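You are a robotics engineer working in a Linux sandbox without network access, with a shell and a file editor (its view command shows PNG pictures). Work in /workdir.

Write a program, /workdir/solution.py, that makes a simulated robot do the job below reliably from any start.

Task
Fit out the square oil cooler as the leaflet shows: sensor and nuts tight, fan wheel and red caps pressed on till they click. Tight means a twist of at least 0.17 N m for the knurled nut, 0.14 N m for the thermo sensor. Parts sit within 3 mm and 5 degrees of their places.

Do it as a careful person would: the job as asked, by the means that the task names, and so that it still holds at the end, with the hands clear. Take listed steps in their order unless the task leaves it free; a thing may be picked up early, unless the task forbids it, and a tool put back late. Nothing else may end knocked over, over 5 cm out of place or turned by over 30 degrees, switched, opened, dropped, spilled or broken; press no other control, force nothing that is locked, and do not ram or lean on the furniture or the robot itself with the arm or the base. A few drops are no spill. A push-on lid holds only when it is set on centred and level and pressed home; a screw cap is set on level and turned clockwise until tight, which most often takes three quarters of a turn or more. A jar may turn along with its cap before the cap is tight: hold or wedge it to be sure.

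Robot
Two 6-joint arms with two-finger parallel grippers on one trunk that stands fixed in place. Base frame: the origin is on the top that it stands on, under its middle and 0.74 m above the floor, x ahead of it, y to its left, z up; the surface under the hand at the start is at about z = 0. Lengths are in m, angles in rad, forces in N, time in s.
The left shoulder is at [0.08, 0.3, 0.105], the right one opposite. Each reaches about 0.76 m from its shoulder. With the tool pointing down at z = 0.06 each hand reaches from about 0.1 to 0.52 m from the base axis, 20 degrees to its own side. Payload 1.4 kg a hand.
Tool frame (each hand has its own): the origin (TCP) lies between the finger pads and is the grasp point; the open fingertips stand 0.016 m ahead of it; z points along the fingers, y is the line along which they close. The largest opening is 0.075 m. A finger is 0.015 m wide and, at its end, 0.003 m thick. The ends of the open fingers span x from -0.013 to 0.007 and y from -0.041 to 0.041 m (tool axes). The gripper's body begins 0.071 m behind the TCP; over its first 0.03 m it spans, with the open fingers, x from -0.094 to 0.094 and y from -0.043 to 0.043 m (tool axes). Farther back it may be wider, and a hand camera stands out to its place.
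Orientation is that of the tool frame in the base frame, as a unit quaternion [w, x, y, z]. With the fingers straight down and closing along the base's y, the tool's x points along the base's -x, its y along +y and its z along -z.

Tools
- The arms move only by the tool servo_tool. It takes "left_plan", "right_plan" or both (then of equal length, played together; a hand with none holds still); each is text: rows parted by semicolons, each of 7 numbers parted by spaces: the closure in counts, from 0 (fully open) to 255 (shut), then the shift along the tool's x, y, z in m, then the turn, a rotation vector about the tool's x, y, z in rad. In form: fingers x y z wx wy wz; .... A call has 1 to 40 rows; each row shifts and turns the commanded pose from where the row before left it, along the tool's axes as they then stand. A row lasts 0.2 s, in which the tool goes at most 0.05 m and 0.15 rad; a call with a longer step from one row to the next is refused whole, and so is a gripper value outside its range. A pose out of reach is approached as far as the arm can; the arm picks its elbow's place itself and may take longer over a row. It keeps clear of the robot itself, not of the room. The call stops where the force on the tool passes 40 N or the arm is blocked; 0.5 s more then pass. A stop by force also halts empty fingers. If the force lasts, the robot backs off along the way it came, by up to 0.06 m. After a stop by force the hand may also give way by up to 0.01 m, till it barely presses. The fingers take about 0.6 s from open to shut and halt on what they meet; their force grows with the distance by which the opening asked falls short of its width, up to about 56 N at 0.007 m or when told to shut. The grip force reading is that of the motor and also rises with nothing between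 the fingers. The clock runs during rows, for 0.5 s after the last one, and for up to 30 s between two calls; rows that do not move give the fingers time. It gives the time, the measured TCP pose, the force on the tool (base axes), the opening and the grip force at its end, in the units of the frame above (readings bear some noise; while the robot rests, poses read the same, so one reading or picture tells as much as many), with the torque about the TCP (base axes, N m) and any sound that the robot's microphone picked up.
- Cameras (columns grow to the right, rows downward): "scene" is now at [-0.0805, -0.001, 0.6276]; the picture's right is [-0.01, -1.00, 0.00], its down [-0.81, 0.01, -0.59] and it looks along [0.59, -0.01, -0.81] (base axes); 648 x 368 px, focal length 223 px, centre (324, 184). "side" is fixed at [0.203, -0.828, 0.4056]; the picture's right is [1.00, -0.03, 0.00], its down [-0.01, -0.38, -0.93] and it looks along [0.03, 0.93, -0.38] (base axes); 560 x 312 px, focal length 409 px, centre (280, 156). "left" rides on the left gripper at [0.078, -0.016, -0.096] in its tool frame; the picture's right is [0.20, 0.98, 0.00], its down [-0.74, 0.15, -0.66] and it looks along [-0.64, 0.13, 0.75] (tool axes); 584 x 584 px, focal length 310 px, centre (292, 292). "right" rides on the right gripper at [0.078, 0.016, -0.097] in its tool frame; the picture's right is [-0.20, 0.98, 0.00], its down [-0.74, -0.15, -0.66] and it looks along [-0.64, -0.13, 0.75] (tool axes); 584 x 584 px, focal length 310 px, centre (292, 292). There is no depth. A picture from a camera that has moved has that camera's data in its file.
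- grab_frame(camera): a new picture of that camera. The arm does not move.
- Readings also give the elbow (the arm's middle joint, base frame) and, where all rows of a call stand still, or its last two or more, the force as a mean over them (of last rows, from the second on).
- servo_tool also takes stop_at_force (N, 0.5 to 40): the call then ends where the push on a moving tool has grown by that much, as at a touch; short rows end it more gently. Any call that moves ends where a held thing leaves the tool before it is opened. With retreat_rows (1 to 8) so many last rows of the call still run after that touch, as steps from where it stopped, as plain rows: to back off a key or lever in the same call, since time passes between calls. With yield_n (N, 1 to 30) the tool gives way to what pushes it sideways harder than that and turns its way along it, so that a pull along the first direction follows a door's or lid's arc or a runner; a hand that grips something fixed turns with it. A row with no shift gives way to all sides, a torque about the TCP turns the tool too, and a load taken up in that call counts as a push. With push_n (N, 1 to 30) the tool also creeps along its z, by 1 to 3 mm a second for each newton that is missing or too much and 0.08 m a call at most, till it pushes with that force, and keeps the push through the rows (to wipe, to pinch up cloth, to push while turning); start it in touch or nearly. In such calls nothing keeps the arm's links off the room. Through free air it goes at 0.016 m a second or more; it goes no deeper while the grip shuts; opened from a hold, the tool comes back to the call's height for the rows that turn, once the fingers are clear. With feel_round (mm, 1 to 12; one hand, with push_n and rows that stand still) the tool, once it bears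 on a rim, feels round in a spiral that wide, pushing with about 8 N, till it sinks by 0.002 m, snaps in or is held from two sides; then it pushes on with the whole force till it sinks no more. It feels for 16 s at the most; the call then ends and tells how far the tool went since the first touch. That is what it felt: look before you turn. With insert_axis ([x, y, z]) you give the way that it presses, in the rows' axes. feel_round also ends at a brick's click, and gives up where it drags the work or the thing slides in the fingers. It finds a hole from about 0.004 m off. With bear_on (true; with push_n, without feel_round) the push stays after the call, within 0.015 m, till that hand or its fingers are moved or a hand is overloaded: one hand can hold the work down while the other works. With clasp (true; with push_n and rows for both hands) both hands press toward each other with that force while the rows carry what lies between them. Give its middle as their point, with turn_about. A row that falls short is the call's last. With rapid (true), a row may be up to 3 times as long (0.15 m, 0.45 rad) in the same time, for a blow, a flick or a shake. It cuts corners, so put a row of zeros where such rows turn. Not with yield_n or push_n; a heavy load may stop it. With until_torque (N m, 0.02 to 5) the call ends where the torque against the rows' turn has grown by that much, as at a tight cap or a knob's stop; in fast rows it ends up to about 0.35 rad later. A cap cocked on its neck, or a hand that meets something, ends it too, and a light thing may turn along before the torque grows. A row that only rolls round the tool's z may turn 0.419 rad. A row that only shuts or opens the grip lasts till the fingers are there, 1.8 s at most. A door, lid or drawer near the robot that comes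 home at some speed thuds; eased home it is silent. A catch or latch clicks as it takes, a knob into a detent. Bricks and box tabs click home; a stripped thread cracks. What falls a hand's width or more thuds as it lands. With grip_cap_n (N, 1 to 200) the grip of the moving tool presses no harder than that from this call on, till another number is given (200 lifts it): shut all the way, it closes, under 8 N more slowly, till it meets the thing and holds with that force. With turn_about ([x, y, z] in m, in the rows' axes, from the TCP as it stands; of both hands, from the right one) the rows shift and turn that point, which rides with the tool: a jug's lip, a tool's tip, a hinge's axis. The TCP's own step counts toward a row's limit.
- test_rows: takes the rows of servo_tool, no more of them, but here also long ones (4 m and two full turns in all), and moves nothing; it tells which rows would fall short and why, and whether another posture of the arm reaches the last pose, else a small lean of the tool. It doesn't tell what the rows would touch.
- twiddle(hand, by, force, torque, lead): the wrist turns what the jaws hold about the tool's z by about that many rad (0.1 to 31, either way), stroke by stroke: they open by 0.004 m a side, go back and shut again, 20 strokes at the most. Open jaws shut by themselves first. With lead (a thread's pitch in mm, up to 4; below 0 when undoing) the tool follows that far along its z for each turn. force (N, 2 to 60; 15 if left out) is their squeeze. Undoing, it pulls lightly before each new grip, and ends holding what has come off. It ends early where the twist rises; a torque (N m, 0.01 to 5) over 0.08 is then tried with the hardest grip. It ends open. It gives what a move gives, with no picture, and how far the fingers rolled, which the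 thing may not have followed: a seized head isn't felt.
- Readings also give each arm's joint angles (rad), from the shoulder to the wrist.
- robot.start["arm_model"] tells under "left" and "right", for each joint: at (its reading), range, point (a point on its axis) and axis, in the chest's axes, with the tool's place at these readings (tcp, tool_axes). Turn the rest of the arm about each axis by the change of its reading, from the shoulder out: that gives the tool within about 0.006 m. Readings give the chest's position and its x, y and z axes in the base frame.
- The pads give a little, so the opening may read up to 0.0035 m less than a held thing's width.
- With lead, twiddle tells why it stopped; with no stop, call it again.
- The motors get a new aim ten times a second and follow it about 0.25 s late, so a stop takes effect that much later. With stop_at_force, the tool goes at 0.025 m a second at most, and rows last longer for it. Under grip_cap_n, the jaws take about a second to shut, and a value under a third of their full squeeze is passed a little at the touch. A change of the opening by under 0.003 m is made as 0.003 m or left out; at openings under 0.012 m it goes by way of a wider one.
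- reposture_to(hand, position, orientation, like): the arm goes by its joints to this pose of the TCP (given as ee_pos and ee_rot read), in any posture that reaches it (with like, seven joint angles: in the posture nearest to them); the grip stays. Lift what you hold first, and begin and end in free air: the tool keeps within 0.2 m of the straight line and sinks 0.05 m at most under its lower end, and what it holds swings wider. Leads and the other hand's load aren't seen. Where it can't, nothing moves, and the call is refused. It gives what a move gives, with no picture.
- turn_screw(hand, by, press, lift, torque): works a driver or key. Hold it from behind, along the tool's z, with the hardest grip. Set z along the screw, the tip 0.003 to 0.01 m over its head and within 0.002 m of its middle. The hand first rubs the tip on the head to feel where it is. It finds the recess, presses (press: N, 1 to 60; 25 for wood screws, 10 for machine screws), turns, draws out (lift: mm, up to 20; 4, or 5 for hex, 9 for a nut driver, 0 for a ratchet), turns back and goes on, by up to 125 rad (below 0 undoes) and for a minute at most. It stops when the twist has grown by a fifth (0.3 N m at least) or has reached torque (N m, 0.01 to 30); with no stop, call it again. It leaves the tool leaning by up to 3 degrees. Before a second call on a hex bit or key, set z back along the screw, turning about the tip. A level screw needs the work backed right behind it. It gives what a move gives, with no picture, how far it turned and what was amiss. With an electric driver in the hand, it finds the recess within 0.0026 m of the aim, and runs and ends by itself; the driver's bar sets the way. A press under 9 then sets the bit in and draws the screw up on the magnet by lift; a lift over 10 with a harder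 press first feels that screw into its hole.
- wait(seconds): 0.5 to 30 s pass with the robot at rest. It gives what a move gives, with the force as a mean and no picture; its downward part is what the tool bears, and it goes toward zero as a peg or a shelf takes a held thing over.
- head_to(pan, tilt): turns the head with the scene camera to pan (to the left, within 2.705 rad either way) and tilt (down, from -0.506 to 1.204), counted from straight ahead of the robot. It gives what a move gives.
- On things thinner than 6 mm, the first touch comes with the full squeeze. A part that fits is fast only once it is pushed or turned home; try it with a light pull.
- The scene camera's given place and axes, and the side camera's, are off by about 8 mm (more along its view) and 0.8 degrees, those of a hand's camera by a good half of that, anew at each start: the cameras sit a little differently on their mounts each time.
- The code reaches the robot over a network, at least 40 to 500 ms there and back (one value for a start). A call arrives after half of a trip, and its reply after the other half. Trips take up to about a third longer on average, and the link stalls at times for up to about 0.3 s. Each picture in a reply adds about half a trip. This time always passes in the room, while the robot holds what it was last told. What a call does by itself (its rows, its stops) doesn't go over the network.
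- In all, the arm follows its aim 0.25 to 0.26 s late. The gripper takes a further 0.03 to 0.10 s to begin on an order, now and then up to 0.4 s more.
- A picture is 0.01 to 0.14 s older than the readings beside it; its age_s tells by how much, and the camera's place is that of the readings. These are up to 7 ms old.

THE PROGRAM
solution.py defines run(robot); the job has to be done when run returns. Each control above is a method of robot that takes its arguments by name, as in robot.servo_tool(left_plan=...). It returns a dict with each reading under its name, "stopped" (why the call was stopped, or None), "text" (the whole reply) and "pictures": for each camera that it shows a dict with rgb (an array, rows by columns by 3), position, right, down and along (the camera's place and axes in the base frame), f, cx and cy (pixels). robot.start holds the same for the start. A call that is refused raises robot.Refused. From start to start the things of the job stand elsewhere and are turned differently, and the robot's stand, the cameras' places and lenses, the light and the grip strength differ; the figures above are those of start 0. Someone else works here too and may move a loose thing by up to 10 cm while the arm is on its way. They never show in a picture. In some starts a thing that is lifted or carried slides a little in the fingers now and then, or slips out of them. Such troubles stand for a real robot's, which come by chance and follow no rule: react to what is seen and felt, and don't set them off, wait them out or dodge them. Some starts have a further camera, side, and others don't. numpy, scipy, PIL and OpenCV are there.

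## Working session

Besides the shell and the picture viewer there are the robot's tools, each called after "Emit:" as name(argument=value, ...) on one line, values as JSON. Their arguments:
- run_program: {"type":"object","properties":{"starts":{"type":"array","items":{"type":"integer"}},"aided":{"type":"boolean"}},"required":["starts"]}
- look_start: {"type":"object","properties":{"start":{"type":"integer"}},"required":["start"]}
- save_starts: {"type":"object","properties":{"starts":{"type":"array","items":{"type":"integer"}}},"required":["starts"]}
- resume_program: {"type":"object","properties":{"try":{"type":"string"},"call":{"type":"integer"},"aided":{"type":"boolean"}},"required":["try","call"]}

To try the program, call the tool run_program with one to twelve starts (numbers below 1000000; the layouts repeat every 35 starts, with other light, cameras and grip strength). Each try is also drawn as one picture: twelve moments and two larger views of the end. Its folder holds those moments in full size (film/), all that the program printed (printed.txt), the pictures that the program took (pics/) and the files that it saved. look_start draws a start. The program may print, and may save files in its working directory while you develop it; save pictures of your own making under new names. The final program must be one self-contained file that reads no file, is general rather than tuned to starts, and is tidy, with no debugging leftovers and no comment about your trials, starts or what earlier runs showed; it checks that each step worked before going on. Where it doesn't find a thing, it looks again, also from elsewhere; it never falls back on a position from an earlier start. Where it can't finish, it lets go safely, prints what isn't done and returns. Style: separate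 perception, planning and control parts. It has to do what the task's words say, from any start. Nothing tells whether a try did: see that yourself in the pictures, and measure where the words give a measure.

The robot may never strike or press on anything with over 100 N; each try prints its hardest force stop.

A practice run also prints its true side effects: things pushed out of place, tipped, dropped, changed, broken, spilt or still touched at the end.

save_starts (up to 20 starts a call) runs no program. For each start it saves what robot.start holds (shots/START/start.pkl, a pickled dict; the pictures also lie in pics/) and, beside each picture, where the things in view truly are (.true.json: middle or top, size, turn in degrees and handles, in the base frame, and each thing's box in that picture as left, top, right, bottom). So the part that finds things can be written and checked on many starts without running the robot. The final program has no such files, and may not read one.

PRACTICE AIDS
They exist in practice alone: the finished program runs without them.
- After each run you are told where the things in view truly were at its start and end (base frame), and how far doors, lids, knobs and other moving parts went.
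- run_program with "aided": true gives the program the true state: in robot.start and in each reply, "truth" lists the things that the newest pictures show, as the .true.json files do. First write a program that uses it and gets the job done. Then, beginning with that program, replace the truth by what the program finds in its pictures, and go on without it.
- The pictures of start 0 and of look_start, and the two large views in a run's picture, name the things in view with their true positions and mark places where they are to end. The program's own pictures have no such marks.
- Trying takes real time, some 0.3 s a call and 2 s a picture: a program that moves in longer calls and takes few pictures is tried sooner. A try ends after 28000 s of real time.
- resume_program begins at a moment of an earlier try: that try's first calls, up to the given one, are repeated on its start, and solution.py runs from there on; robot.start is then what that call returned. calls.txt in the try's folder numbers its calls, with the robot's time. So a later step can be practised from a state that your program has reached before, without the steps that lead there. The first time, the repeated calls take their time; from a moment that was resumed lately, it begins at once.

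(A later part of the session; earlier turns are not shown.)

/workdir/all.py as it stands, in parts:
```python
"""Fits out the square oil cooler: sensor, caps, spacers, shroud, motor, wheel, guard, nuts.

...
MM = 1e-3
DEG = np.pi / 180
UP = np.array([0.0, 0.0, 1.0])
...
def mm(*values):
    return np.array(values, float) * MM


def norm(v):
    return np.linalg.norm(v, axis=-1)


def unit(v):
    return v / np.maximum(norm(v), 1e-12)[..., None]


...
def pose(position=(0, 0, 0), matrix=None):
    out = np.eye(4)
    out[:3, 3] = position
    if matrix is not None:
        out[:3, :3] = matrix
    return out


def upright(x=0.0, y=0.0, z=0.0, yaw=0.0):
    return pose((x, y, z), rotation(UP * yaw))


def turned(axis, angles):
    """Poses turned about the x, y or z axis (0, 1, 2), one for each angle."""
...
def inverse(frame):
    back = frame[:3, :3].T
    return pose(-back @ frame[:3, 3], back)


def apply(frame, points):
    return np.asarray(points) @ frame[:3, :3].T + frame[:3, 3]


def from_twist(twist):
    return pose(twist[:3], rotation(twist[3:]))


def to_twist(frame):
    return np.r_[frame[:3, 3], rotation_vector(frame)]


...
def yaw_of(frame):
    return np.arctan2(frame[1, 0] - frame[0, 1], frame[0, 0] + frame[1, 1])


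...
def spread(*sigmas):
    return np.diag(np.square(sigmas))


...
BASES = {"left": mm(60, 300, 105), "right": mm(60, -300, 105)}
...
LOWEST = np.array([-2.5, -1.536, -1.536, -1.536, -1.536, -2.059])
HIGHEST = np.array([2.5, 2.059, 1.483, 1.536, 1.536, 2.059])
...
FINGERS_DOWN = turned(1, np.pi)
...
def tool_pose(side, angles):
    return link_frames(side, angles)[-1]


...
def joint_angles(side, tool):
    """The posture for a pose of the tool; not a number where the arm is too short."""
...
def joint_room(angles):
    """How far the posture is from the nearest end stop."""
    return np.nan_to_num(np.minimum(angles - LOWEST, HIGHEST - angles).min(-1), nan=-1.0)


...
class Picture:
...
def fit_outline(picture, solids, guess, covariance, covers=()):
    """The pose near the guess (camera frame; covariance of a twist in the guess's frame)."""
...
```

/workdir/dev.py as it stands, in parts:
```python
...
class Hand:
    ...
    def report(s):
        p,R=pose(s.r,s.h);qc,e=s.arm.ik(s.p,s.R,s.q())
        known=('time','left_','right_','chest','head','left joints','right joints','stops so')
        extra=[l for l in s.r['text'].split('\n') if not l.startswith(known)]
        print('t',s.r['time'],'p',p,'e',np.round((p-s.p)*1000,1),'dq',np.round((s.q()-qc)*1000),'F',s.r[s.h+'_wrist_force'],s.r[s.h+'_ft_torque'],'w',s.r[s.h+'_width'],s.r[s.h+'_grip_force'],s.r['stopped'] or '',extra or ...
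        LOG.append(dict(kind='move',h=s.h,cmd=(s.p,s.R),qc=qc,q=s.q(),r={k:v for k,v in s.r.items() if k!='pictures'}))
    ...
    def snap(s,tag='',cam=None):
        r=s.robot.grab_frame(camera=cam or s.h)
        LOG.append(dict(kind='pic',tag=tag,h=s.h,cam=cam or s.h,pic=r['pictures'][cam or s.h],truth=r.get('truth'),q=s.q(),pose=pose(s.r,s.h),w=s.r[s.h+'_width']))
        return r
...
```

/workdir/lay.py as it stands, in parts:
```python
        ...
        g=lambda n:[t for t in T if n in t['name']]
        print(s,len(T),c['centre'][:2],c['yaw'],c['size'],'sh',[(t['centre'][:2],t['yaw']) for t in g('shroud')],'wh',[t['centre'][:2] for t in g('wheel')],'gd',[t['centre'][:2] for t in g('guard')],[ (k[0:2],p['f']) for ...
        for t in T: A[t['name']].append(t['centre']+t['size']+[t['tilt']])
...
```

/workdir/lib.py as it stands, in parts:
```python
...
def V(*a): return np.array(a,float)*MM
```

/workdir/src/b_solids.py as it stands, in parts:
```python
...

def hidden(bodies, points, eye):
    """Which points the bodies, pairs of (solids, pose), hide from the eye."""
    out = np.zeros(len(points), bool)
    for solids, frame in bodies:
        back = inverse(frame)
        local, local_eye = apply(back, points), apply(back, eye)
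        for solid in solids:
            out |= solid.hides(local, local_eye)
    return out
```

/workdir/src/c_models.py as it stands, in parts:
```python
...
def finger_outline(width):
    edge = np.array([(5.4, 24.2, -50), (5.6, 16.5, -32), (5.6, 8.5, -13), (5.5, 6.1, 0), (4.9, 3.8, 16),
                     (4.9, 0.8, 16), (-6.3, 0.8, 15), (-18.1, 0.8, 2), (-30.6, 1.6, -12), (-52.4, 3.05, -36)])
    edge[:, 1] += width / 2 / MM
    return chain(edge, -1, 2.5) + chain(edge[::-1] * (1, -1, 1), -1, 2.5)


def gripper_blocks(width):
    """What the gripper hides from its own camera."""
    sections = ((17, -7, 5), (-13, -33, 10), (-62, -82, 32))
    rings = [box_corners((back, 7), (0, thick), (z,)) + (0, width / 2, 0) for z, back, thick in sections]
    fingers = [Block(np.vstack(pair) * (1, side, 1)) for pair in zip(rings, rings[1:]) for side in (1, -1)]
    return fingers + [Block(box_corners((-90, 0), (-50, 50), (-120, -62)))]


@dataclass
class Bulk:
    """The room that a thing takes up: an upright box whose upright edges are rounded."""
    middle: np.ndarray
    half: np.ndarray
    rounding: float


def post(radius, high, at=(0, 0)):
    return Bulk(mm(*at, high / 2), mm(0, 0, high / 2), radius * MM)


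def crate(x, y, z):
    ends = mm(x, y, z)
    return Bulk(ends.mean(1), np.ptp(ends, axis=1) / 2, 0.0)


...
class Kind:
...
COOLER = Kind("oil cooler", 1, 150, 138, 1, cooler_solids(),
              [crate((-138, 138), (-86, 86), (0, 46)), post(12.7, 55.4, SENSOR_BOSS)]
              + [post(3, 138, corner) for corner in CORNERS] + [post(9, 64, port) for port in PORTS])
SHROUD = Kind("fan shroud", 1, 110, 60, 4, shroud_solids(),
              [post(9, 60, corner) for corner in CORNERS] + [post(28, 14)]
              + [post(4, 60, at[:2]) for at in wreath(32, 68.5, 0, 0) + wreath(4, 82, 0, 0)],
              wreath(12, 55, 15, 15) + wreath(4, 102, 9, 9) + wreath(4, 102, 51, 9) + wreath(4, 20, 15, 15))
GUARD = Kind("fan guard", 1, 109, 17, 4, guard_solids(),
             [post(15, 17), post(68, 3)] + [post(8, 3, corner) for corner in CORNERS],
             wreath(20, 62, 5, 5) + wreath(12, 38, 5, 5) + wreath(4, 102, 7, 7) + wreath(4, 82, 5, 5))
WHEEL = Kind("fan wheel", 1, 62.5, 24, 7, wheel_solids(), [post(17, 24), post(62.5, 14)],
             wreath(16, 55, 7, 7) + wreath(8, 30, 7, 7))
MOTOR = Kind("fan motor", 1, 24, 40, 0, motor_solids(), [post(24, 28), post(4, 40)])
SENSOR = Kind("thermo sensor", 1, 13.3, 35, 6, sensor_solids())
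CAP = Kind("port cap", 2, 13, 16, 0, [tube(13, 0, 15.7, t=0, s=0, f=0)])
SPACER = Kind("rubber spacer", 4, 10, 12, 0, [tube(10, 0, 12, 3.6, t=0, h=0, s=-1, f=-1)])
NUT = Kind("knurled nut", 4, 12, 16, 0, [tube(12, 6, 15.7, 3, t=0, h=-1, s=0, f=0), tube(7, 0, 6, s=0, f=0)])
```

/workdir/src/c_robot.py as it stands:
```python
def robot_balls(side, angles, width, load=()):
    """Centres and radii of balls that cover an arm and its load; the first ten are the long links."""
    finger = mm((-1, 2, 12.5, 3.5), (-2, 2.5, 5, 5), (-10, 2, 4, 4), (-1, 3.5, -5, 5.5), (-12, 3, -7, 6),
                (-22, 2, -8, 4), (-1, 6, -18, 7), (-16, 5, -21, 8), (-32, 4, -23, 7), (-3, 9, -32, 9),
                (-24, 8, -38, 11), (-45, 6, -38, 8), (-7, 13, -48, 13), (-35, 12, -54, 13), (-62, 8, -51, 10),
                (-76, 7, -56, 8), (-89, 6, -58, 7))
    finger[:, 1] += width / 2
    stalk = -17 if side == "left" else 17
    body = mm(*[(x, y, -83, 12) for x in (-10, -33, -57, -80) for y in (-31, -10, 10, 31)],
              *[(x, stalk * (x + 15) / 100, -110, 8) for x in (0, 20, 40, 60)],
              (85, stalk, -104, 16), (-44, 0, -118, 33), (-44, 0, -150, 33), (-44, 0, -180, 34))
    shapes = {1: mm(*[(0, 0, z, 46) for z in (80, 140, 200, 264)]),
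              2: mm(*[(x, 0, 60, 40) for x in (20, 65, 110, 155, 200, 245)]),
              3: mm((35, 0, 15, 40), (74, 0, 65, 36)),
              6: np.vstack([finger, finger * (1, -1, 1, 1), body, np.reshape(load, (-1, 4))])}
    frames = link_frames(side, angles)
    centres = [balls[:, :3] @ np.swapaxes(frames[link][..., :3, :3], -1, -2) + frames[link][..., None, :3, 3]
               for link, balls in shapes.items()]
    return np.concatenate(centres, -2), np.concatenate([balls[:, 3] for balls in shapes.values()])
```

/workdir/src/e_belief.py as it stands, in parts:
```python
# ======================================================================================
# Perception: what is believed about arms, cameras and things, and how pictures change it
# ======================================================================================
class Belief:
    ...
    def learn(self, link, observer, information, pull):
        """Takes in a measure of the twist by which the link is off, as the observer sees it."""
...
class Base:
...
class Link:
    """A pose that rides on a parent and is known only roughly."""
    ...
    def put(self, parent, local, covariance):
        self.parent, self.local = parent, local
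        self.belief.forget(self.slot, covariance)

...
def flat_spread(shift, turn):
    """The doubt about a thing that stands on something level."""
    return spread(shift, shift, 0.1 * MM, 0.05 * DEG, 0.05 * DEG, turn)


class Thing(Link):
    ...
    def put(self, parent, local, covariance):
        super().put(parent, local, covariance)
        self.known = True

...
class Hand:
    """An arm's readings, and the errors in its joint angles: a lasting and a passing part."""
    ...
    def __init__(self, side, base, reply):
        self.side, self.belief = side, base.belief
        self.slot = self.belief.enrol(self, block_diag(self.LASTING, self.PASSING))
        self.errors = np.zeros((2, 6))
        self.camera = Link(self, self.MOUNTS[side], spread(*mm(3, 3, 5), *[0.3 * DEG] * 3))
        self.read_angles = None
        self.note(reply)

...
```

View /workdir/v/a.png

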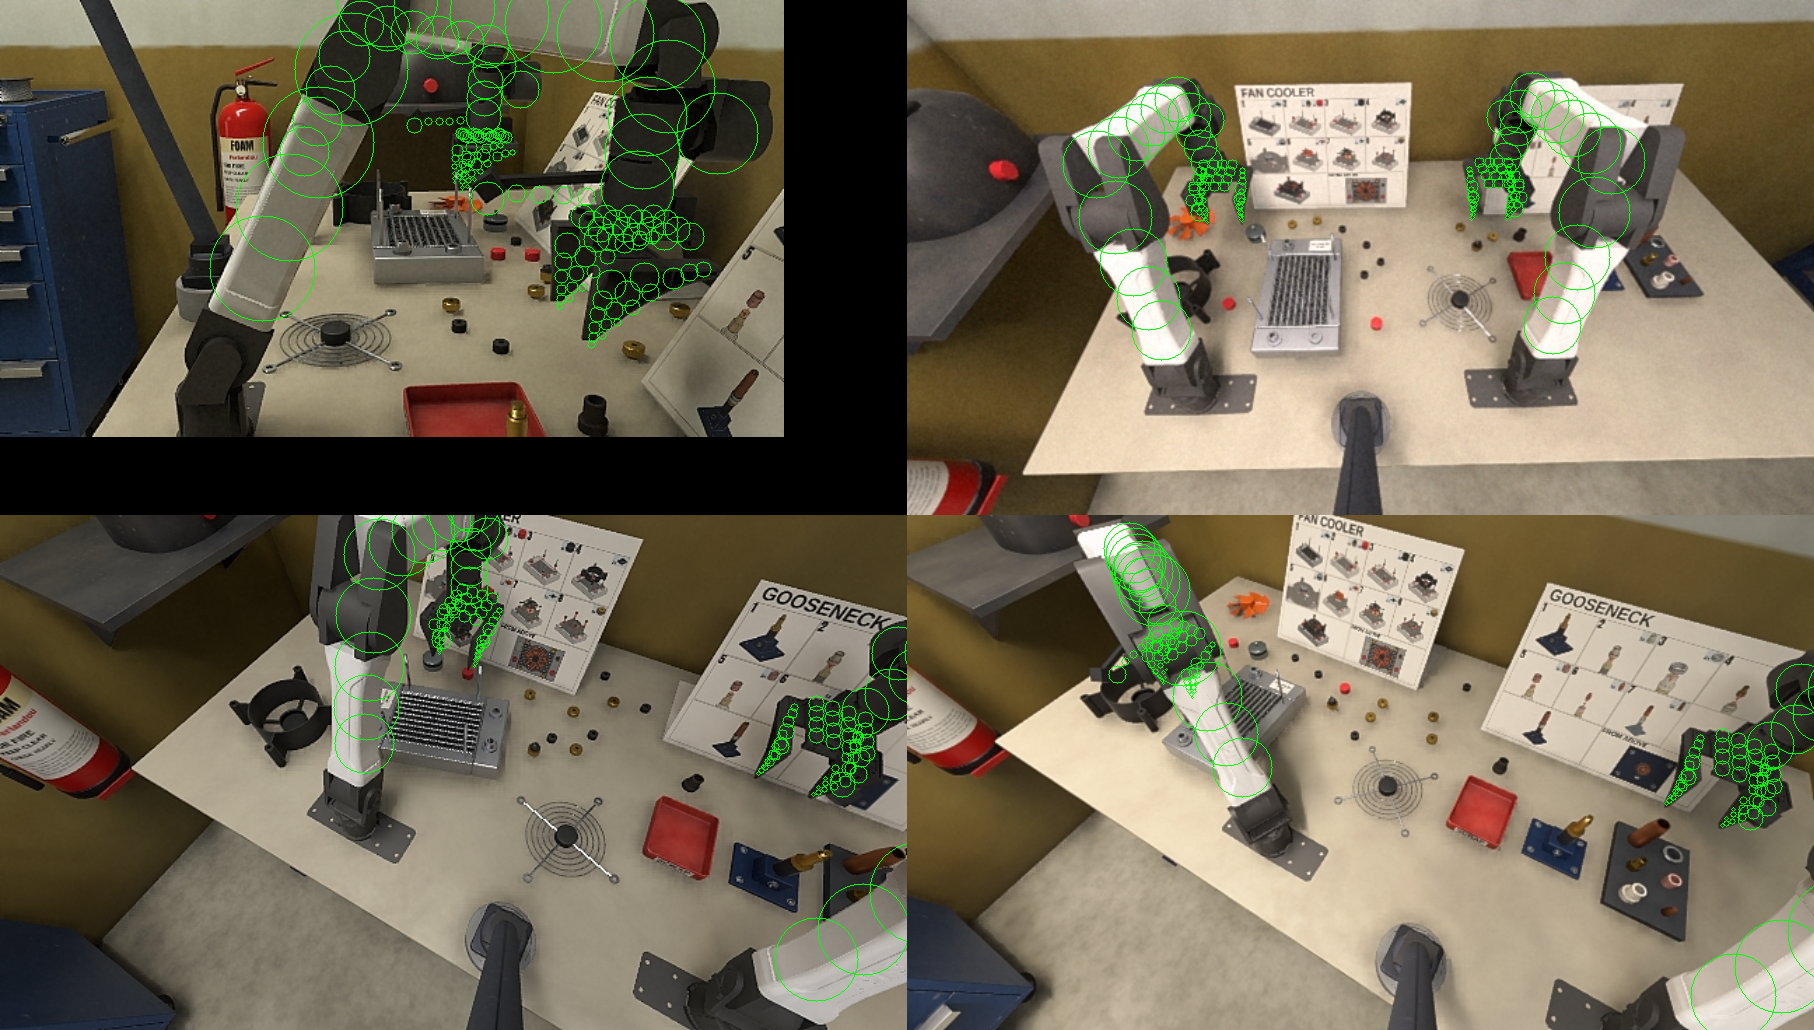

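```bash
cd /workdir && python - <<'E'
s=open('src/c_robot.py').read()
s=s.replace("2: mm(*[(x, 0, 60, 40) for x in (20, 65, 110, 155, 200, 245)]),","2: mm((5, 0, 55, 58), *[(x, 0, 60, 42) for x in (65, 110, 155, 200, 245)]),")
s=s.replace("the first ten are the long links","the first four cover the upper arm")
open('src/c_robot.py','w').write(s)
s=open('src/b_solids.py').read()
s=s.replace('''def hidden(bodies''','''@dataclass
class Balls:
    centres: np.ndarray
    radii: np.ndarray

    def hides(self, points, eye):
        ahead = unit(points - eye) @ (self.centres - eye).T
        reached = np.clip(ahead, 0, norm(points - eye)[:, None])
        return (norm(self.centres - eye) ** 2 - reached * (2 * ahead - reached) < self.radii ** 2).any(1)


def hidden(bodies''')
open('src/b_solids.py','w').write(s)
E
cat > src/f_scene.py <<'E'
class View:
    """A picture with its camera. It holds until the camera, or what it shows, moves."""

    def __init__(self, scene, camera, picture):
        self.scene, self.camera, self.picture = scene, camera, picture

    def robot_covers(self):
        covers, back = [], inverse(self.camera.frame())
        for hand in self.scene.hands.values():
            if hand.camera is self.camera:
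                covers.append((gripper_blocks(hand.width), back @ hand.frame()))
            else:
                covers.append(([Balls(*robot_balls(hand.side, hand.angles, hand.width))], back))
        return covers

    def covers(self, thing, guess):
        """The solids that may stand between the camera and a thing."""
        def cone(kind, frame):
            middle = apply(frame, UP * kind.height / 2)
            return unit(middle), np.arcsin(min(1, np.hypot(kind.radius, kind.height / 2) / norm(middle)))

        covers, (way, width) = self.robot_covers(), cone(thing.kind, guess)
        for other in self.scene.things:
            if other.known and other is not thing:
                frame = other.frame(self.camera)
                other_way, other_width = cone(other.kind, frame)
                if way @ other_way > np.cos(width + other_width):
                    covers.append((other.kind.solids, frame))
        return covers

    def match(self, thing, leeway=0.0):
        guess = thing.frame(self.camera)
        doubt = 1.5 * thing.doubt(self.camera) + spread(*[0.7 * MM] * 3, *[0.2 * DEG] * 3) + leeway
        return fit_outline(self.picture, thing.kind.solids, guess, doubt, self.covers(thing, guess))

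    def accept(self, link, observer, fit, size):
        """Learns from a fit, allowing for the faults of an outline of that size."""
        eye = inverse(fit.frame)[:3, 3]
        faults = spread(*[0.15 * MM] * 3, *[0.2 * MM / size] * 3)
        faults[:3, :3] += np.outer(eye, eye) * (0.12 * MM / size) ** 2
        damping = np.linalg.inv(np.eye(6) + fit.information @ faults)
        link.belief.learn(link, observer, damping @ fit.information, damping @ fit.pull)

    def locate(self, thing):
        """Whether the thing is about where it is believed to be. If so, the belief is refined."""
        fit = self.match(thing)
        found = fit.support > 0.45 and fit.share > 0.1 and fit.surprise < 6
        if found:
            self.accept(thing, self.camera, fit, thing.kind.radius * np.sqrt(fit.share))
        return found


class Scene:
    def __init__(self, robot):
        self.robot, self.base = robot, Base()
        self.hands = {side: Hand(side, self.base, robot.start) for side in BASES}
        self.head = Link(self.base, np.eye(4), np.zeros((6, 6)))
        self.head_camera = Link(self.head, np.eye(4), spread(*mm(6, 6, 10), *[0.6 * DEG] * 3))
        self.things = [Thing(kind, self.base) for kind in FIXTURES + PARTS for _ in range(kind.count)]
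        self.cooler, = self.all(COOLER)

    def all(self, kind):
        return [thing for thing in self.things if thing.kind is kind]

    def note(self, reply):
        for hand in self.hands.values():
            hand.note(reply)

    def look(self, name):
        picture = Picture(self.robot.grab_frame(camera=name)["pictures"][name])
        if name in self.hands:
            return View(self, self.hands[name].camera, picture)
        self.head.local = picture.read_pose
        return View(self, self.head_camera, picture)

    def calibrate(self, hand, picture):
        """Learns how a hand's camera sits from how it sees the open fingers."""
        fingers = hand.fingers
        fit = fit_outline(picture, finger_outline(hand.width), fingers.frame(hand.camera), fingers.doubt(hand.camera))
        if fit.support > 0.7:
            View(self, hand.camera, picture).accept(fingers, hand.camera, fit, 40 * MM)
        return fit.support > 0.7


E
python - <<'E'
s=open('/workdir/src/e_belief.py').read()
s=s.replace("        self.read_angles = None\n","        self.fingers = Link(self, np.eye(4), np.zeros((6, 6)))\n        self.read_angles = None\n")
open('/workdir/src/e_belief.py','w').write(s)
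s=open('/workdir/src/c_models.py').read().rstrip('\n')+'''
PARTS = [COOLER, SHROUD, GUARD, WHEEL, MOTOR, SENSOR, CAP, NUT, SPACER]

# The bench's origin lies on its left edge; a leaflet's in the middle of its lower edge.
BENCH = Kind("bench", 1, 1, 1, 1, [],
             [crate((90, 740), (40, 600), (0, 600)), crate((735, 800), (-2000, 600), (0, 900)),
              crate((228, 354), (-1025, -912), (0, 28)), post(16, 34, (420, -960)),
              crate((150, 500), (-1400, -1035), (0, 130))])
LEAFLET = Kind("leaflet", 2, 260, 265, 1, [],
               [crate((0.55 * z - 16, 150), (-212, 212), (0, z)) for z in np.linspace(26.5, 265, 10)])
FIXTURES = [BENCH, LEAFLET]


'''
open('/workdir/src/c_models.py','w').write(s)
E
cat > src/h_space.py <<'E'
# ======================================================================================
# Planning: free room and ways through it
# ======================================================================================

class Setback(Exception):
    """A step that did not work out."""


def line_of(start, goal, step):
    count = int(np.ceil(np.abs(goal - start).max() / step + 1e-9))
    return np.linspace(start, goal, count + 1)[1:]


class Space:
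    """The room that one arm has, at a given opening of its fingers."""
    STANDS = [post(52, 130), crate((-60, 25), (-25, 25), (0, 350)), crate((-150, 0), (-60, 60), (350, 700))]
    STANDS += [bulk for y in (300, -300)
               for bulk in (post(52, 145, (65, y)), crate((22, 98), (y - 102, y + 102), (0, 20)))]

    def __init__(self, scene, hand, width=None, without=(), loaded=True):
        self.side, self.width = hand.side, hand.width if width is None else width
        things = [thing for thing in scene.things if thing.known and thing not in without]
        self.load = [np.c_[apply(thing.local, thing.kind.balls[:, :3]), thing.kind.balls[:, 3]]
                     for thing in things if thing.parent is hand and loaded]
        bulks = [(np.eye(4), bulk) for bulk in self.STANDS]
        bulks += [(frame, bulk) for thing in things if thing.parent is not hand
                  for frame in [thing.frame()] for bulk in thing.kind.bulks]
        self.backs = np.array([inverse(frame @ pose(bulk.middle))[:3] for frame, bulk in bulks], np.float32)
        self.halves = np.array([bulk.half for _, bulk in bulks], np.float32)
        self.roundings = np.array([bulk.rounding for _, bulk in bulks], np.float32)
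        other, = (other for other in scene.hands.values() if other is not hand)
        self.other = robot_balls(other.side, other.angles, other.width)

    def gaps(self, postures):
        """For each posture its distance from the table, the two arms, and each obstacle."""
        centres, radii = robot_balls(self.side, postures, self.width, self.load)

        def to_balls(first, others, sizes):
            squares = (norm(centres[:, first:, None]) ** 2 + norm(others)[..., None, :] ** 2
                       - 2 * centres[:, first:] @ np.swapaxes(others, -1, -2))
            return (np.sqrt(np.abs(squares)) - sizes - radii[first:, None]).min((1, 2))

        x, y, z = (np.maximum(np.abs(centres.astype(np.float32) @ self.backs[:, i, :3].T + self.backs[:, i, 3])
                              - self.halves[:, i], 0) for i in range(3))
        beside = np.maximum(np.sqrt(x * x + y * y) - self.roundings, 0)
        return np.c_[(centres[..., 2] - radii).min(1), to_balls(0, *self.other) - 20 * MM,
                     to_balls(12, centres[:, :4], radii[:4] - 10 * MM),
                     (np.sqrt(beside * beside + z * z) - radii[:, None].astype(np.float32)).min(1)]

    def route(self, start, goal):
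        """Postures to pass on a way that keeps well clear, as far as its two ends allow."""
        ends = np.array([start, goal])
        end_gaps, end_places = self.gaps(ends), tool_pose(self.side, ends)[:, :3, 3]
        margins = np.r_[75, np.full(end_gaps.shape[1] - 1, 20)] * MM

        def clear(postures):
            away = norm(tool_pose(self.side, postures)[:, None, :3, 3] - end_places)
            needs = (end_gaps - 1.5 * MM + 0.2 * np.maximum(away - 10 * MM, 0)[..., None]).min(1)
            return (self.gaps(postures) > np.minimum(needs, margins)).all(1)

        chance = np.random.default_rng(0)
        lift = np.array([0, -1, 0, 0, 0, 0])
        stops = np.array([end + lift * angle for end in ends for angle in (0.08, 0.18, 0.3, 0.45)])
        for count in (0, 60, 250):
            extra = (start + chance.uniform(-0.2, 1.2, (count, 1)).clip(0, 1) * (goal - start)
                     + chance.uniform(0, 1, (count, 1)) * chance.normal(0.5 * lift, 0.35, (count, 6)))
            nodes = np.vstack([stops, extra]).clip(LOWEST + 0.12, HIGHEST - 0.08)
            nodes = np.vstack([ends, nodes[clear(nodes)]])
            lengths = norm((nodes[:, None] - nodes) * (1, 1, 1, 0.7, 0.5, 0.3)) + 0.03
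            checked = set()
            for _ in range(150):
                before = dijkstra(lengths, indices=1, return_predecessors=True)[1]
                if before[0] < 0:
                    break
                way = [0]
                while way[-1] != 1:
                    way.append(before[way[-1]])
                for a, b in set(zip(way, way[1:])) - checked:
                    checked.add((a, b))
                    if not clear(line_of(nodes[a], nodes[b], 0.03)).all():
                        lengths[a, b] = lengths[b, a] = 0
                if lengths[way[:-1], way[1:]].all():
                    return nodes[way]
        raise Setback("no free way for the arm")


def tool_over(point, heading, lean, pinch=mm(-1.5, 0, 11)):
    """The tool with the middle of its fingertips at a point, leaning ahead from straight down."""
    return pose(point) @ turned(2, heading) @ turned(1, -np.asarray(lean)) @ FINGERS_DOWN @ pose(-pinch)


E
cat > src/j_control.py <<'E'
# ======================================================================================
# Control
# ======================================================================================

def between(start, goal, share):
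    twist = to_twist(inverse(start) @ goal)
    return start @ from_twist(twist * share)


class Arm:
    """Moves one arm. Poses and postures are true ones; the errors of its readings are allowed for."""
    FRICTION = np.array([4, 8, 8, 6.5, 5.5, 5.5]) * 1e-3    # by how much a joint trails its command
    FULL_WIDTH = 75 * MM

    def __init__(self, robot, scene, side):
        self.robot, self.scene, self.side, self.hand = robot, scene, side, scene.hands[side]
        self.closure = 0
        self.forget_aim()

    def forget_aim(self):
        self.aim, self.wanted, self.lead = self.hand.read_pose, self.hand.read_angles, np.zeros(6)

    def trim(self, gain):
        """In free air: takes what the arm is off its aim into the next commands."""
        self.aim = between(self.aim, tool_pose(self.side, self.hand.read_angles + self.lead), gain)

    def send(self, twists, **options):
        plan = "; ".join(f"{self.closure} " + " ".join(f"{value:.6f}" for value in twist) for twist in twists)
        reply = self.robot.servo_tool(**{f"{self.side}_plan": plan}, **options)
        self.scene.note(reply)
        reply["cut short"] = bool(reply["stopped"]) or "out of reach" in reply["text"]
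        if reply["cut short"]:
            self.forget_aim()
        return reply

    def follow(self, postures, **options):
        twists = []
        for posture in postures:
            wanted = posture - self.hand.error
            self.lead = np.clip(self.lead + 2 * (wanted - self.wanted), -self.FRICTION, self.FRICTION)
            aim = tool_pose(self.side, np.clip(wanted + self.lead, LOWEST + 0.01, HIGHEST - 0.01))
            whole = to_twist(inverse(self.aim) @ aim)
            count = int(max(norm(whole[:3]) / 0.048, norm(whole[3:]) / 0.145)) + 1
            aims = [between(self.aim, aim, share) for share in np.linspace(0, 1, count + 1)]
            twists += [to_twist(inverse(a) @ b) for a, b in zip(aims, aims[1:])]
            self.aim, self.wanted = aim, wanted
        for first in range(0, len(twists), 40):
            reply = self.send(twists[first:first + 40], **options)
            if reply["cut short"]:
                break
        return reply

    def posture_for(self, tools):
        postures = joint_angles(self.side, np.array(tools))
        if np.min(joint_room(postures - self.hand.error)) < -0.02:
            raise Setback("out of the arm's reach")
        return postures

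    def travel(self, goal):
        """Goes to a posture by a free way, starting and ending gently."""
        way = Space(self.scene, self.hand).route(self.hand.angles, goal)
        postures = []
        for start, end in zip(way, way[1:]):
            tools = tool_pose(self.side, np.linspace(start, end, 9))
            steps = np.array([to_twist(inverse(a) @ b) for a, b in zip(tools, tools[1:])])
            count = int(8 * max(norm(steps[:, :3]).max() / 0.03, norm(steps[:, 3:]).max() / 0.09)) + 2
            shares = np.arange(1, count + 1) / count
            postures += list(start + (shares ** 2 * (3 - 2 * shares))[:, None] * (end - start))
        self.trim(0.7)
        reply = self.follow(postures)
        if reply["cut short"] or norm(self.hand.frame()[:3, 3] - tool_pose(self.side, goal)[:3, 3]) > 20 * MM:
            raise Setback("the arm was held up on its way")

    def glide(self, goal, step=8 * MM, gain=0.6, **options):
        """Goes to a pose in a straight line, by about one step a row."""
        start = tool_pose(self.side, self.wanted + self.hand.error)
        twist = to_twist(inverse(start) @ goal)
        count = int(max(norm(twist[:3]), 0.1 * norm(twist[3:])) / step) + 1
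        postures = self.posture_for([between(start, goal, (row + 1) / count) for row in range(count)])
        self.trim(gain)
        return self.follow(postures, **options)

    def open(self, width):
        self.closure = int(np.clip(round(255 * (1 - width / self.FULL_WIDTH)), 0, 255))
        return self.send([np.zeros(6)])

    def shut(self, force):
        self.closure = 255
        return self.send([np.zeros(6)], grip_cap_n=force)


E
cat > dev2.py <<'E'
"""development harness: logging robot wrapper, truth seeding"""
import sys,pickle,re,os,time,json,glob
sys.path.insert(0,'/workdir')
import lib
from lib import *
NAMES={'square oil cooler':COOLER,**{k.name:k for k in PARTS}}
class Log:
    def __init__(s,robot):
        s.robot=robot;s.start=robot.start;s.f=open('out.txt','w');s.n=0;s.views=[];s.scene=None;s.truth=robot.start.get('truth');s.t0=time.time();s.arms={}
    def say(s,*a): print(*a,file=s.f,flush=True)
    def __getattr__(s,name):
        def call(**k):
            r=getattr(s.robot,name)(**k);s.n+=1
            if r.get('truth'): s.truth=r['truth']
            if name=='grab_frame': s.say(f'#{s.n} pic {k["camera"]} view',len(s.views));s.pic=r['pictures'][k['camera']];return r
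            h=k.get('hand') or ('right' if 'right_plan' in k else 'left')
            known=('time','left_','right_','chest','head','left joints','right joints','stops so')
            extra=[l for l in r['text'].split('\n') if not l.startswith(known)]
            o={a:(round(b,3) if isinstance(b,float) else b) for a,b in k.items() if not a.endswith('plan') and a!='hand'}
            s.say(f'#{s.n} t{r["time"]:.0f}',h[0],name[:5],k.get(h+'_plan','').count(';')+1,o or '','p',np.round(np.array(r[h+'_ee_pos'])*1e3,1),'F',r[h+'_wrist_force'],r[h+'_ft_torque'],'w',round(r[h+'_width']*1e3,1),r[h+'_grip_force'],extra or '')
            return r
        return call
    def save(s): pickle.dump(s.views,open('views.pkl','wb'));print('calls',s.n,'views',len(s.views),'real s',round(time.time()-s.t0))
def fmt(T):
    return '(%.1f %.1f %.1f | tilt %.1f %.1f yaw %.1f)'%(*T[:3,3]/MM,T[0,2]/DEG,T[1,2]/DEG,yaw_of(T)/DEG)
def true_of(log,thing,place=None):
    place=thing.place if place is None else place
    c=[t for t in log.truth or [] if NAMES.get(t['name']) is thing.kind]
    if not c: return None
    return min(c,key=lambda t:norm(np.array(t['centre'])-place))
def tfmt(t): return t and 'true %s z%s tilt %s yaw %s'%(np.array(t['centre'][:2])*1e3,np.array(t['foot_top_z'])*1e3,t['tilt'],t['yaw'])
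def hook(log,M=lib):
    if not hasattr(M,'_orig'): M._orig=(M.Scene.look,M.View.match,M.View.locate)
    look,match,locate=M._orig
    def look2(self,name):
        v=look(self,name)
        v.rec=dict(n=log.n,name=name,pic=log.pic,cam=v.camera.frame(),fits=[],truth=log.truth,hands={h:(H.angles,H.width,H.frame()) for h,H in self.hands.items()},things=[(t.kind.name,t.frame()) for t in self.things if t.known]);log.views.append(v.rec);return v
    def match2(self,thing,*a,**k):
        g=thing.frame(self.camera);d=thing.doubt(self.camera);f=match(self,thing,*a,**k);self.last=f
        if hasattr(self,'rec'): self.rec['fits'].append(dict(kind=thing.kind.name,guess=g,cov=d,frame=f.frame,support=f.support,share=f.share,held=isinstance(thing.parent,M.Hand),tool=inverse(self.camera.local),others=[(t.kind.name,t.frame(self.camera)) for t in self.scene.things if t.known and t is not thing]))
        return f
    def locate2(self,thing,*a,**k):
        self.last=None;g=thing.frame(self.camera);ok=locate(self,thing,*a,**k);f=self.last
        if f is not None and f.share>0: log.say('    %s %s sup %.2f share %.2f sur %.1f d%s'%(thing.kind.name,'ok' if ok else 'NO',f.support,f.share,f.surprise,np.round(to_twist(inverse(g)@thing.frame(self.camera))[:3]/MM,1)),fmt(thing.frame()),tfmt(true_of(log,thing)) or '')
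        if hasattr(self,'rec'): self.rec['cam']=self.camera.frame()
        return ok
    M.Scene.look,M.View.match,M.View.locate=look2,match2,locate2
def start_no(): return int(re.search(r'start(\d+)',os.getcwd()).group(1))
YL={0:.55,6:.6,16:.55,26:.95,8:.65,29:.75,35:.55}
def seed(scene,s):
    T={}
    for f in glob.glob(f'/workdir/shots/{s%35}/pics/*.true.json'):
        for t in json.load(open(f))['things']: T[(t['name'],tuple(t['centre']))]=t
    for t in T.values():
        k=NAMES.get(t['name'])
        if k: [x for x in scene.all(k) if not x.known][0].put(scene.base,upright(*t['centre'][:2],0,(t['yaw']+13*(k is WHEEL))*DEG),flat_spread(1*MM,1*DEG if k.folds else 1e-4))
    y=YL.get(s%35,.55)
    scene.all(BENCH)[0].put(scene.base,upright(0,y),flat_spread(0,0))
    for l,(x,dy) in zip(scene.all(LEAFLET),((.536,-.485),(.497,-1.113))): l.put(scene.base,upright(x,y+dy),flat_spread(0,0))
def begin(robot,seeded=True):
    log=Log(robot);hook(log);scene=Scene(log);arms={h:Arm(log,scene,h) for h in BASES}
    if seeded: seed(scene,start_no())
    for h,H in scene.hands.items(): log.say('calib',h,scene.calibrate(H,Picture(robot.start['pictures'][h])))
    return log,scene,arms
E
cat > solution.py <<'E'
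import sys; sys.path.insert(0,'/workdir')
from dev2 import *
def run(robot):
    log,scene,arms=begin(robot)
    rng=np.random.default_rng(0)
    def see(arm):
        v=scene.look(arm.side)
        for t in scene.things:
            if t.known and t.kind in PARTS and norm(t.frame(v.camera)[:3,3])<.25+t.kind.radius: v.locate(t)
    try:
        for h in arms: see(arms[h])
        for kind in(MOTOR,WHEEL,CAP,NUT,SPACER,GUARD,SENSOR):
            t=min([t for t in scene.all(kind) if t.known],key=lambda t:abs(norm(t.place[:2]-BASES['left'][:2])-.35))
            arm=arms['left' if t.place[1]>-.03 else 'right'];b=t.place-BASES[arm.side];n=0
            for _ in range(300):
                T=tool_over(t.place+UP*(kind.height+rng.uniform(.015,.03+.015*n)),np.arctan2(b[1],b[0])+rng.uniform(-1.8,1.8),rng.uniform(0,.4))
                q=joint_angles(arm.side,T)
                if joint_room(q-arm.hand.error)<.05 or Space(scene,arm.hand).gaps(q[None]).min()<.014: continue
                try: arm.travel(q)
                except Setback as e: log.say('SETBACK',e);continue
                log.say('   err',to_twist(inverse(T)@arm.hand.frame())*1e3)
                see(arm);n+=1
                if n==3:break
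        for h,H in scene.hands.items(): print(h,H.errors/DEG)
    finally: log.save()
E
python - <<'E'
import sys;sys.path.insert(0,'/workdir')
from dev2 import *
class R: start=pickle.load(open('/workdir/shots/0/start.pkl','rb'))
sc=Scene(R);seed(sc,0)
for h,H in sc.hands.items():
    p=Picture(R.start['pictures'][h]);print(sc.calibrate(H,p));v=View(sc,H.camera,p)
    for t in sc.things[3:]:
        t0=time.time();f=v.match(t)
        if f.share: print(t.kind.name,f.support,f.share,f.surprise,v.locate(t),time.time()-t0)
    print(H.errors/DEG)
H=sc.hands['left'];t0=time.time();print(Space(sc,H).route(H.angles,joint_angles('left',tool_over(V(316,-13,40),-1,0))),time.time()-t0)
E
```

```text
True
oil cooler 0.6129937764682476 0.12609970674486803 1.3190584808962862 True 0.34110522270202637
fan shroud 0.5076281418842185 0.27461139896373055 1.859120942075618 True 0.17670011520385742
fan wheel 0.40752796128653684 0.5166051660516605 4.300080121885706 False 0.07109427452087402
fan motor 0.6684309432682067 0.9831932773109243 4.176873076242252 True 0.0702211856842041
knurled nut 0.7831666794297497 1.0 2.451519857304135 True 0.04711270332336426
knurled nut 0.7682323751492508 1.0 2.225710609129239 True 0.056268930435180664
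[[ 0.13  0.53 -0.33  0.67 -0.46  2.7 ]
 [ 0.03  0.06 -0.07  0.02 -0.    0.01]]
True
thermo sensor 0.7618997727270136 1.0 2.237788432572341 True 0.1145329475402832
knurled nut 0.8069598790998832 1.0 1.0262629311488678 True 0.04498863220214844
knurled nut 0.76155011970971 1.0 0.6907701290796366 True 0.04353809356689453
[[-0.27  0.11  0.22 -1.31  0.88  0.35]
 [-0.06  0.01  0.05 -0.05  0.01  0.  ]]Traceback (most recent call last):
  File "<stdin>", line 11, in <module>
  File "/workdir/all.py", line 1028, in route
    raise Setback("no free way for the arm")
lib.Setback: no free way for the arm
```

```bash
cd /workdir && python - <<'E'
import sys;sys.path.insert(0,'/workdir')
from dev2 import *
class R: start=pickle.load(open('/workdir/shots/0/start.pkl','rb'))
sc=Scene(R);seed(sc,0)
H=sc.hands['left'];S=Space(sc,H);q=joint_angles('left',tool_over(V(316,-13,40),-1,0));print(q,H.angles,joint_room(q))
print(S.gaps(np.array([H.angles,q,q-[0,.3,0,0,0,0]]))*1e3)
E
```

```text
[-0.9   0.72 -0.44  1.28 -0.    0.1 ] [-0.01  0.43 -0.27  1.41 -0.01 -0.01] 0.2517204968714748
[[106.36 444.61 109.31 226.51 242.45 250.86 -13.44 112.34 504.42 476.07 230.96 191.71 612.77 640.8  718.28 151.36 134.84 119.91 111.   109.5  115.67 119.14 115.27 117.38 125.24 605.98
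  601.76 599.   597.73 597.96 599.68 602.82 606.32 609.12 612.25  74.88 192.22 212.07 191.35  74.16  84.89 126.46  92.83 104.21  58.31 159.74 174.91 147.06 131.6  127.02 125.21 126.31
  130.25 136.69 138.2  125.73 113.61 102.5   93.22  86.72  83.84  85.02  90.07  98.28 108.72 120.5  132.89 145.32 157.37 168.69 179.01 188.12 195.87 201.84 191.22 180.06 168.74 157.71
  147.48 138.59 119.11  74.46 156.03 175.75 491.29 444.85 421.16 547.13 570.87 434.93 155.86 127.54  82.07  79.11 528.48 155.09 322.57 134.63 581.8  182.57 511.71 231.29 315.25 284.86
  280.88]
 [ 35.    84.91 139.76 166.54 142.37 149.23 -19.16  99.19 259.99 235.1  300.94 319.44 257.6  300.36 359.24 150.99 152.47 159.52 171.49 186.04 199.23 208.54 221.09 235.61 250.19 298.53
  291.55 285.41 282.03 281.52 283.87 289.04 296.88 306.56 316.62  25.61 124.89  48.29  35.31 148.25  46.78  82.75 138.16 120.53 234.18 302.01 217.83 213.7  164.49 157.28 152.7  151.09
  152.59 157.07 164.19 173.45 184.24 196.   208.17 220.25 231.82 242.53 252.07 260.2  266.72 271.5  274.42 275.42 274.49 271.64 266.93 260.46 252.38 242.89 232.22 220.67 208.6  196.43
  184.65 173.81 140.26 230.86 287.95 217.34 148.65 118.01 128.87 244.17 215.59 112.03 402.53 363.17 239.97 256.34 185.78 154.91  78.22 191.52 246.93 155.44 202.74 104.31  53.16  36.12
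   52.92]
 [131.96 143.75 139.76 182.05 156.15 139.53 -13.04 111.96 274.63 277.2  285.25 342.18 339.82 376.19 402.12 221.73 220.42 223.18 228.97 230.77 232.37 237.7  246.56 258.58 272.93 378.35
  371.23 366.43 363.65 360.65 360.13 362.09 366.5  373.27 381.9   97.71 163.2   97.22  45.85 169.4   72.9  105.41 173.5  129.57 245.03 304.2  214.89 220.47 166.97 161.03 157.8  157.53
  160.24 165.72 173.56 183.25 194.23 205.92 217.83 229.49 240.51 250.56 259.37 266.71 272.41 276.33 278.4  278.58 276.84 273.24 267.86 260.8  252.24 242.39 231.52 219.95 208.06 196.29
  185.14 175.18 148.01 240.61 290.44 215.69 219.74 191.33 193.64 299.46 303.4  199.47 410.72 371.98 276.53 289.49 283.   170.03 155.85 237.13 338.73 207.64 301.17 174.13 149.35 141.18
  149.19]]
```

```bash
cd /workdir && sed -i 's/- radii\[:, None\].astype(np.float32)).min(1)\]/- radii[:, None].astype(np.float32))[:, 1:].min(1)]/' src/h_space.py && python - <<'E'
import sys;sys.path.insert(0,'/workdir')
from dev2 import *
class R: start=pickle.load(open('/workdir/shots/0/start.pkl','rb'))
sc=Scene(R);seed(sc,0)
H=sc.hands['left'];t0=time.time();print(Space(sc,H).route(H.angles,joint_angles('left',tool_over(V(316,-13,40),-1,0))),time.time()-t0)
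E
```

```text
[[-0.01  0.43 -0.27  1.41 -0.01 -0.01]
 [-0.9   0.27 -0.44  1.28 -0.    0.1 ]
 [-0.9   0.72 -0.44  1.28 -0.    0.1 ]] 0.07362508773803711
```

Emit:
run_program(starts=[0,6,16,8], aided=true)

```text
start 0: the program ran to its end; ended at 78 s after 39 calls; force stops 0; side effects: none; picture: runs/008_start0/film.png
truly, at the start (base frame, m): square oil cooler middle [0.262, 0.125, 0.069], turned 180.0 degrees; fan shroud middle [0.276, 0.411, 0.03], turned -175.0 degrees; fan motor middle [0.445, 0.263, 0.02], turned 154.0 degrees; fan guard middle [0.243, -0.223, 0.009], turned 75.0 degrees; rubber spacer middle [0.459, 0.041, 0.006], turned -30.0 degrees; rubber spacer middle [0.352, -0.054, 0.006], turned 100.0 degrees; rubber spacer middle [0.316, -0.013, 0.006], turned -168.0 degrees; rubber spacer middle [0.404, -0.021, 0.006], turned -141.0 degrees; fan wheel middle [0.497, 0.45, 0.012], turned -87.0 degrees; knurled nut middle [0.475, 0.173, 0.008], turned -56.0 degrees; knurled nut middle [0.418, -0.341, 0.008], turned 57.0 degrees; knurled nut middle [0.487, 0.108, 0.008], turned 65.0 degrees; knurled nut middle [0.452, -0.266, 0.008], turned -95.0 degrees; port cap middle [0.246, 0.289, 0.008], turned -82.0 degrees; port cap middle [0.191, -0.036, 0.008], turned -151.0 degrees; thermo sensor middle [0.386, -0.292, 0.018], turned 96.0 degrees
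truly, at the end (base frame, m): square oil cooler middle [0.262, 0.125, 0.069], turned 180.0 degrees; fan shroud middle [0.276, 0.411, 0.03], turned -175.0 degrees; fan motor middle [0.445, 0.263, 0.02], turned 154.0 degrees; fan guard middle [0.243, -0.223, 0.009], turned 75.0 degrees; rubber spacer middle [0.459, 0.041, 0.006], turned -30.0 degrees; rubber spacer middle [0.352, -0.054, 0.006], turned 100.0 degrees; rubber spacer middle [0.316, -0.013, 0.006], turned -168.0 degrees; rubber spacer middle [0.404, -0.021, 0.006], turned -141.0 degrees; fan wheel middle [0.497, 0.45, 0.012], turned -87.0 degrees; knurled nut middle [0.475, 0.173, 0.008], turned -56.0 degrees; knurled nut middle [0.418, -0.341, 0.008], turned 57.0 degrees; knurled nut middle [0.487, 0.108, 0.008], turned 65.0 degrees; knurled nut middle [0.452, -0.266, 0.008], turned -95.0 degrees; port cap middle [0.246, 0.289, 0.008], turned -82.0 degrees; port cap middle [0.191, -0.036, 0.008], turned -151.0 degrees; thermo sensor middle [0.386, -0.292, 0.018], turned 96.0 degrees
left [[ 0.01  1.12 -1.2   1.83  0.08  2.17]
 [ 0.02  0.11 -0.14 -0.02  0.12  0.07]]
right [[ 0.92 -0.57  0.77 -1.75 -0.25  1.33]
 [-0.64 -0.1   0.17  0.11 -0.04  0.2 ]]
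calls 39 views 20 real s 97

start 6: the program ran to its end; ended at 63 s after 38 calls; force stops 0; side effects: none; picture: runs/008_start6/film.png
truly, at the start (base frame, m): square oil cooler middle [0.289, 0.125, 0.069], turned -83.0 degrees; fan shroud middle [0.225, 0.427, 0.03], turned -180.0 degrees; fan motor middle [0.484, 0.361, 0.02], turned 133.0 degrees; fan guard middle [0.239, -0.177, 0.009], turned -83.0 degrees; rubber spacer middle [0.48, 0.012, 0.006], turned -68.0 degrees; rubber spacer middle [0.498, 0.073, 0.006], turned -55.0 degrees; rubber spacer middle [0.521, -0.218, 0.006], turned 9.0 degrees; rubber spacer middle [0.419, -0.121, 0.006], turned -81.0 degrees; fan wheel middle [0.488, 0.498, 0.012], turned -119.0 degrees; knurled nut middle [0.616, -0.176, 0.008], turned -107.0 degrees; knurled nut middle [0.486, -0.17, 0.008], turned 94.0 degrees; knurled nut middle [0.42, -0.279, 0.008], turned -159.0 degrees; knurled nut middle [0.474, -0.127, 0.008], turned 171.0 degrees; port cap middle [0.454, 0.257, 0.008], turned 124.0 degrees; port cap middle [0.341, 0.378, 0.008], turned 120.0 degrees; thermo sensor middle [0.619, -0.245, 0.018], turned 152.0 degrees
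truly, at the end (base frame, m): square oil cooler middle [0.289, 0.125, 0.069], turned -83.0 degrees; fan shroud middle [0.225, 0.427, 0.03], turned -180.0 degrees; fan motor middle [0.484, 0.361, 0.02], turned 133.0 degrees; fan guard middle [0.239, -0.177, 0.009], turned -83.0 degrees; rubber spacer middle [0.48, 0.012, 0.006], turned -68.0 degrees; rubber spacer middle [0.498, 0.073, 0.006], turned -55.0 degrees; rubber spacer middle [0.521, -0.218, 0.006], turned 9.0 degrees; rubber spacer middle [0.419, -0.121, 0.006], turned -81.0 degrees; fan wheel middle [0.488, 0.498, 0.012], turned -119.0 degrees; knurled nut middle [0.616, -0.176, 0.008], turned -107.0 degrees; knurled nut middle [0.486, -0.17, 0.008], turned 94.0 degrees; knurled nut middle [0.42, -0.279, 0.008], turned -159.0 degrees; knurled nut middle [0.474, -0.127, 0.008], turned 171.0 degrees; port cap middle [0.454, 0.257, 0.008], turned 124.0 degrees; thermo sensor middle [0.619, -0.245, 0.018], turned 152.0 degrees; leaflet middle [0.638, 0.137, 0.133], turned -88.0 degrees
left [[ 0.36 -0.3   0.17 -0.04  0.2  -5.14]
 [ 0.08 -0.03  0.25  0.38  0.16  0.15]]
right [[ 0.21 -0.48  0.91 -1.67  0.2   1.71]
 [ 0.23 -0.07 -0.07 -0.05  0.22 -0.09]]
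calls 38 views 20 real s 81

start 16: the program ran to its end; ended at 94 s after 44 calls; force stops 0; side effects: none; picture: runs/008_start16/film.png
truly, at the start (base frame, m): square oil cooler middle [0.308, 0.094, 0.069], turned -89.0 degrees; fan shroud middle [0.301, 0.399, 0.03], turned 42.0 degrees; fan motor middle [0.469, 0.276, 0.02], turned 144.0 degrees; fan guard middle [0.307, -0.158, 0.009], turned -93.0 degrees; rubber spacer middle [0.428, -0.282, 0.006], turned 131.0 degrees; rubber spacer middle [0.497, -0.108, 0.006], turned 115.0 degrees; rubber spacer middle [0.547, -0.148, 0.006], turned 95.0 degrees; rubber spacer middle [0.504, -0.275, 0.006], turned -177.0 degrees; fan wheel middle [0.519, 0.443, 0.012], turned -173.0 degrees; knurled nut middle [0.49, -0.221, 0.008], turned -59.0 degrees; knurled nut middle [0.462, -0.354, 0.008], turned 24.0 degrees; knurled nut middle [0.379, -0.28, 0.008], turned -20.0 degrees; knurled nut middle [0.451, 0.046, 0.008], turned -111.0 degrees; port cap middle [0.456, -0.028, 0.008], turned -149.0 degrees; port cap middle [0.441, -0.081, 0.008], turned 105.0 degrees; thermo sensor middle [0.477, 0.161, 0.018], turned -32.0 degrees
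truly, at the end (base frame, m): square oil cooler middle [0.308, 0.094, 0.069], turned -89.0 degrees; fan shroud middle [0.323, 0.467, 0.03], turned 41.0 degrees; fan motor middle [0.469, 0.276, 0.02], turned 144.0 degrees; fan guard middle [0.307, -0.158, 0.009], turned -93.0 degrees; rubber spacer middle [0.428, -0.282, 0.006], turned 131.0 degrees; rubber spacer middle [0.497, -0.108, 0.006], turned 115.0 degrees; rubber spacer middle [0.547, -0.148, 0.006], turned 95.0 degrees; rubber spacer middle [0.504, -0.275, 0.006], turned -177.0 degrees; fan wheel middle [0.519, 0.443, 0.012], turned -173.0 degrees; knurled nut middle [0.49, -0.221, 0.008], turned -59.0 degrees; knurled nut middle [0.462, -0.354, 0.008], turned 24.0 degrees; knurled nut middle [0.379, -0.28, 0.008], turned -20.0 degrees; knurled nut middle [0.451, 0.046, 0.008], turned -111.0 degrees; port cap middle [0.456, -0.028, 0.008], turned -149.0 degrees; port cap middle [0.441, -0.081, 0.008], turned 105.0 degrees; thermo sensor middle [0.477, 0.161, 0.018], turned -32.0 degrees
left [[ 0.67 -1.33  1.88 -1.78 -2.08 -2.88]
 [-0.11  0.14  0.11 -0.4   0.13  0.57]]
right [[-0.61  1.18 -0.58  1.67  0.91 -4.81]
 [-0.2   0.6   0.16 -0.2   0.2  -0.18]]
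calls 44 views 23 real s 114

start 8: the program ran to its end; ended at 99 s after 46 calls; force stops 0; side effects: none; picture: runs/008_start8/film.png
truly, at the start (base frame, m): square oil cooler middle [0.29, 0.301, 0.069], turned -11.0 degrees; fan shroud middle [0.293, 0.533, 0.03], turned 94.0 degrees; fan motor middle [0.485, 0.349, 0.02], turned -92.0 degrees; fan guard middle [0.209, -0.115, 0.009], turned 68.0 degrees; rubber spacer middle [0.633, -0.064, 0.006], turned 10.0 degrees; rubber spacer middle [0.42, -0.094, 0.006], turned -93.0 degrees; rubber spacer middle [0.45, -0.22, 0.006], turned 138.0 degrees; rubber spacer middle [0.464, 0.054, 0.006], turned 100.0 degrees; fan wheel middle [0.49, 0.567, 0.012], turned 173.0 degrees; knurled nut middle [0.226, 0.122, 0.008], turned 27.0 degrees; knurled nut middle [0.192, 0.031, 0.008], turned -175.0 degrees; knurled nut middle [0.412, 0.079, 0.008], turned -41.0 degrees; knurled nut middle [0.518, -0.196, 0.008], turned 134.0 degrees; port cap middle [0.162, 0.123, 0.008], turned -143.0 degrees; port cap middle [0.344, 0.143, 0.008], turned 15.0 degrees; thermo sensor middle [0.306, 0.084, 0.018], turned -23.0 degrees
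truly, at the end (base frame, m): square oil cooler middle [0.29, 0.301, 0.069], turned -11.0 degrees; fan shroud middle [0.293, 0.533, 0.03], turned 94.0 degrees; fan motor middle [0.485, 0.349, 0.02], turned -92.0 degrees; fan guard middle [0.209, -0.115, 0.009], turned 68.0 degrees; rubber spacer middle [0.633, -0.064, 0.006], turned 10.0 degrees; rubber spacer middle [0.42, -0.094, 0.006], turned -93.0 degrees; rubber spacer middle [0.45, -0.22, 0.006], turned 138.0 degrees; rubber spacer middle [0.464, 0.054, 0.006], turned 100.0 degrees; fan wheel middle [0.49, 0.567, 0.012], turned 173.0 degrees; knurled nut middle [0.226, 0.122, 0.008], turned 27.0 degrees; knurled nut middle [0.192, 0.031, 0.008], turned -175.0 degrees; knurled nut middle [0.412, 0.079, 0.008], turned -41.0 degrees; knurled nut middle [0.518, -0.196, 0.008], turned 134.0 degrees; port cap middle [0.162, 0.123, 0.008], turned -143.0 degrees; port cap middle [0.344, 0.143, 0.008], turned 15.0 degrees; thermo sensor middle [0.306, 0.084, 0.018], turned -23.0 degrees
left [[ 1.1   1.77 -1.44  2.99 -0.71  0.75]
 [ 0.43  0.06  0.19  0.09  0.25  0.11]]
right [[ 0.17  0.37  0.31  0.53 -0.31 -1.21]
 [ 0.01  0.02  0.02  0.01 -0.   -0.  ]]
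calls 46 views 23 real s 123
```

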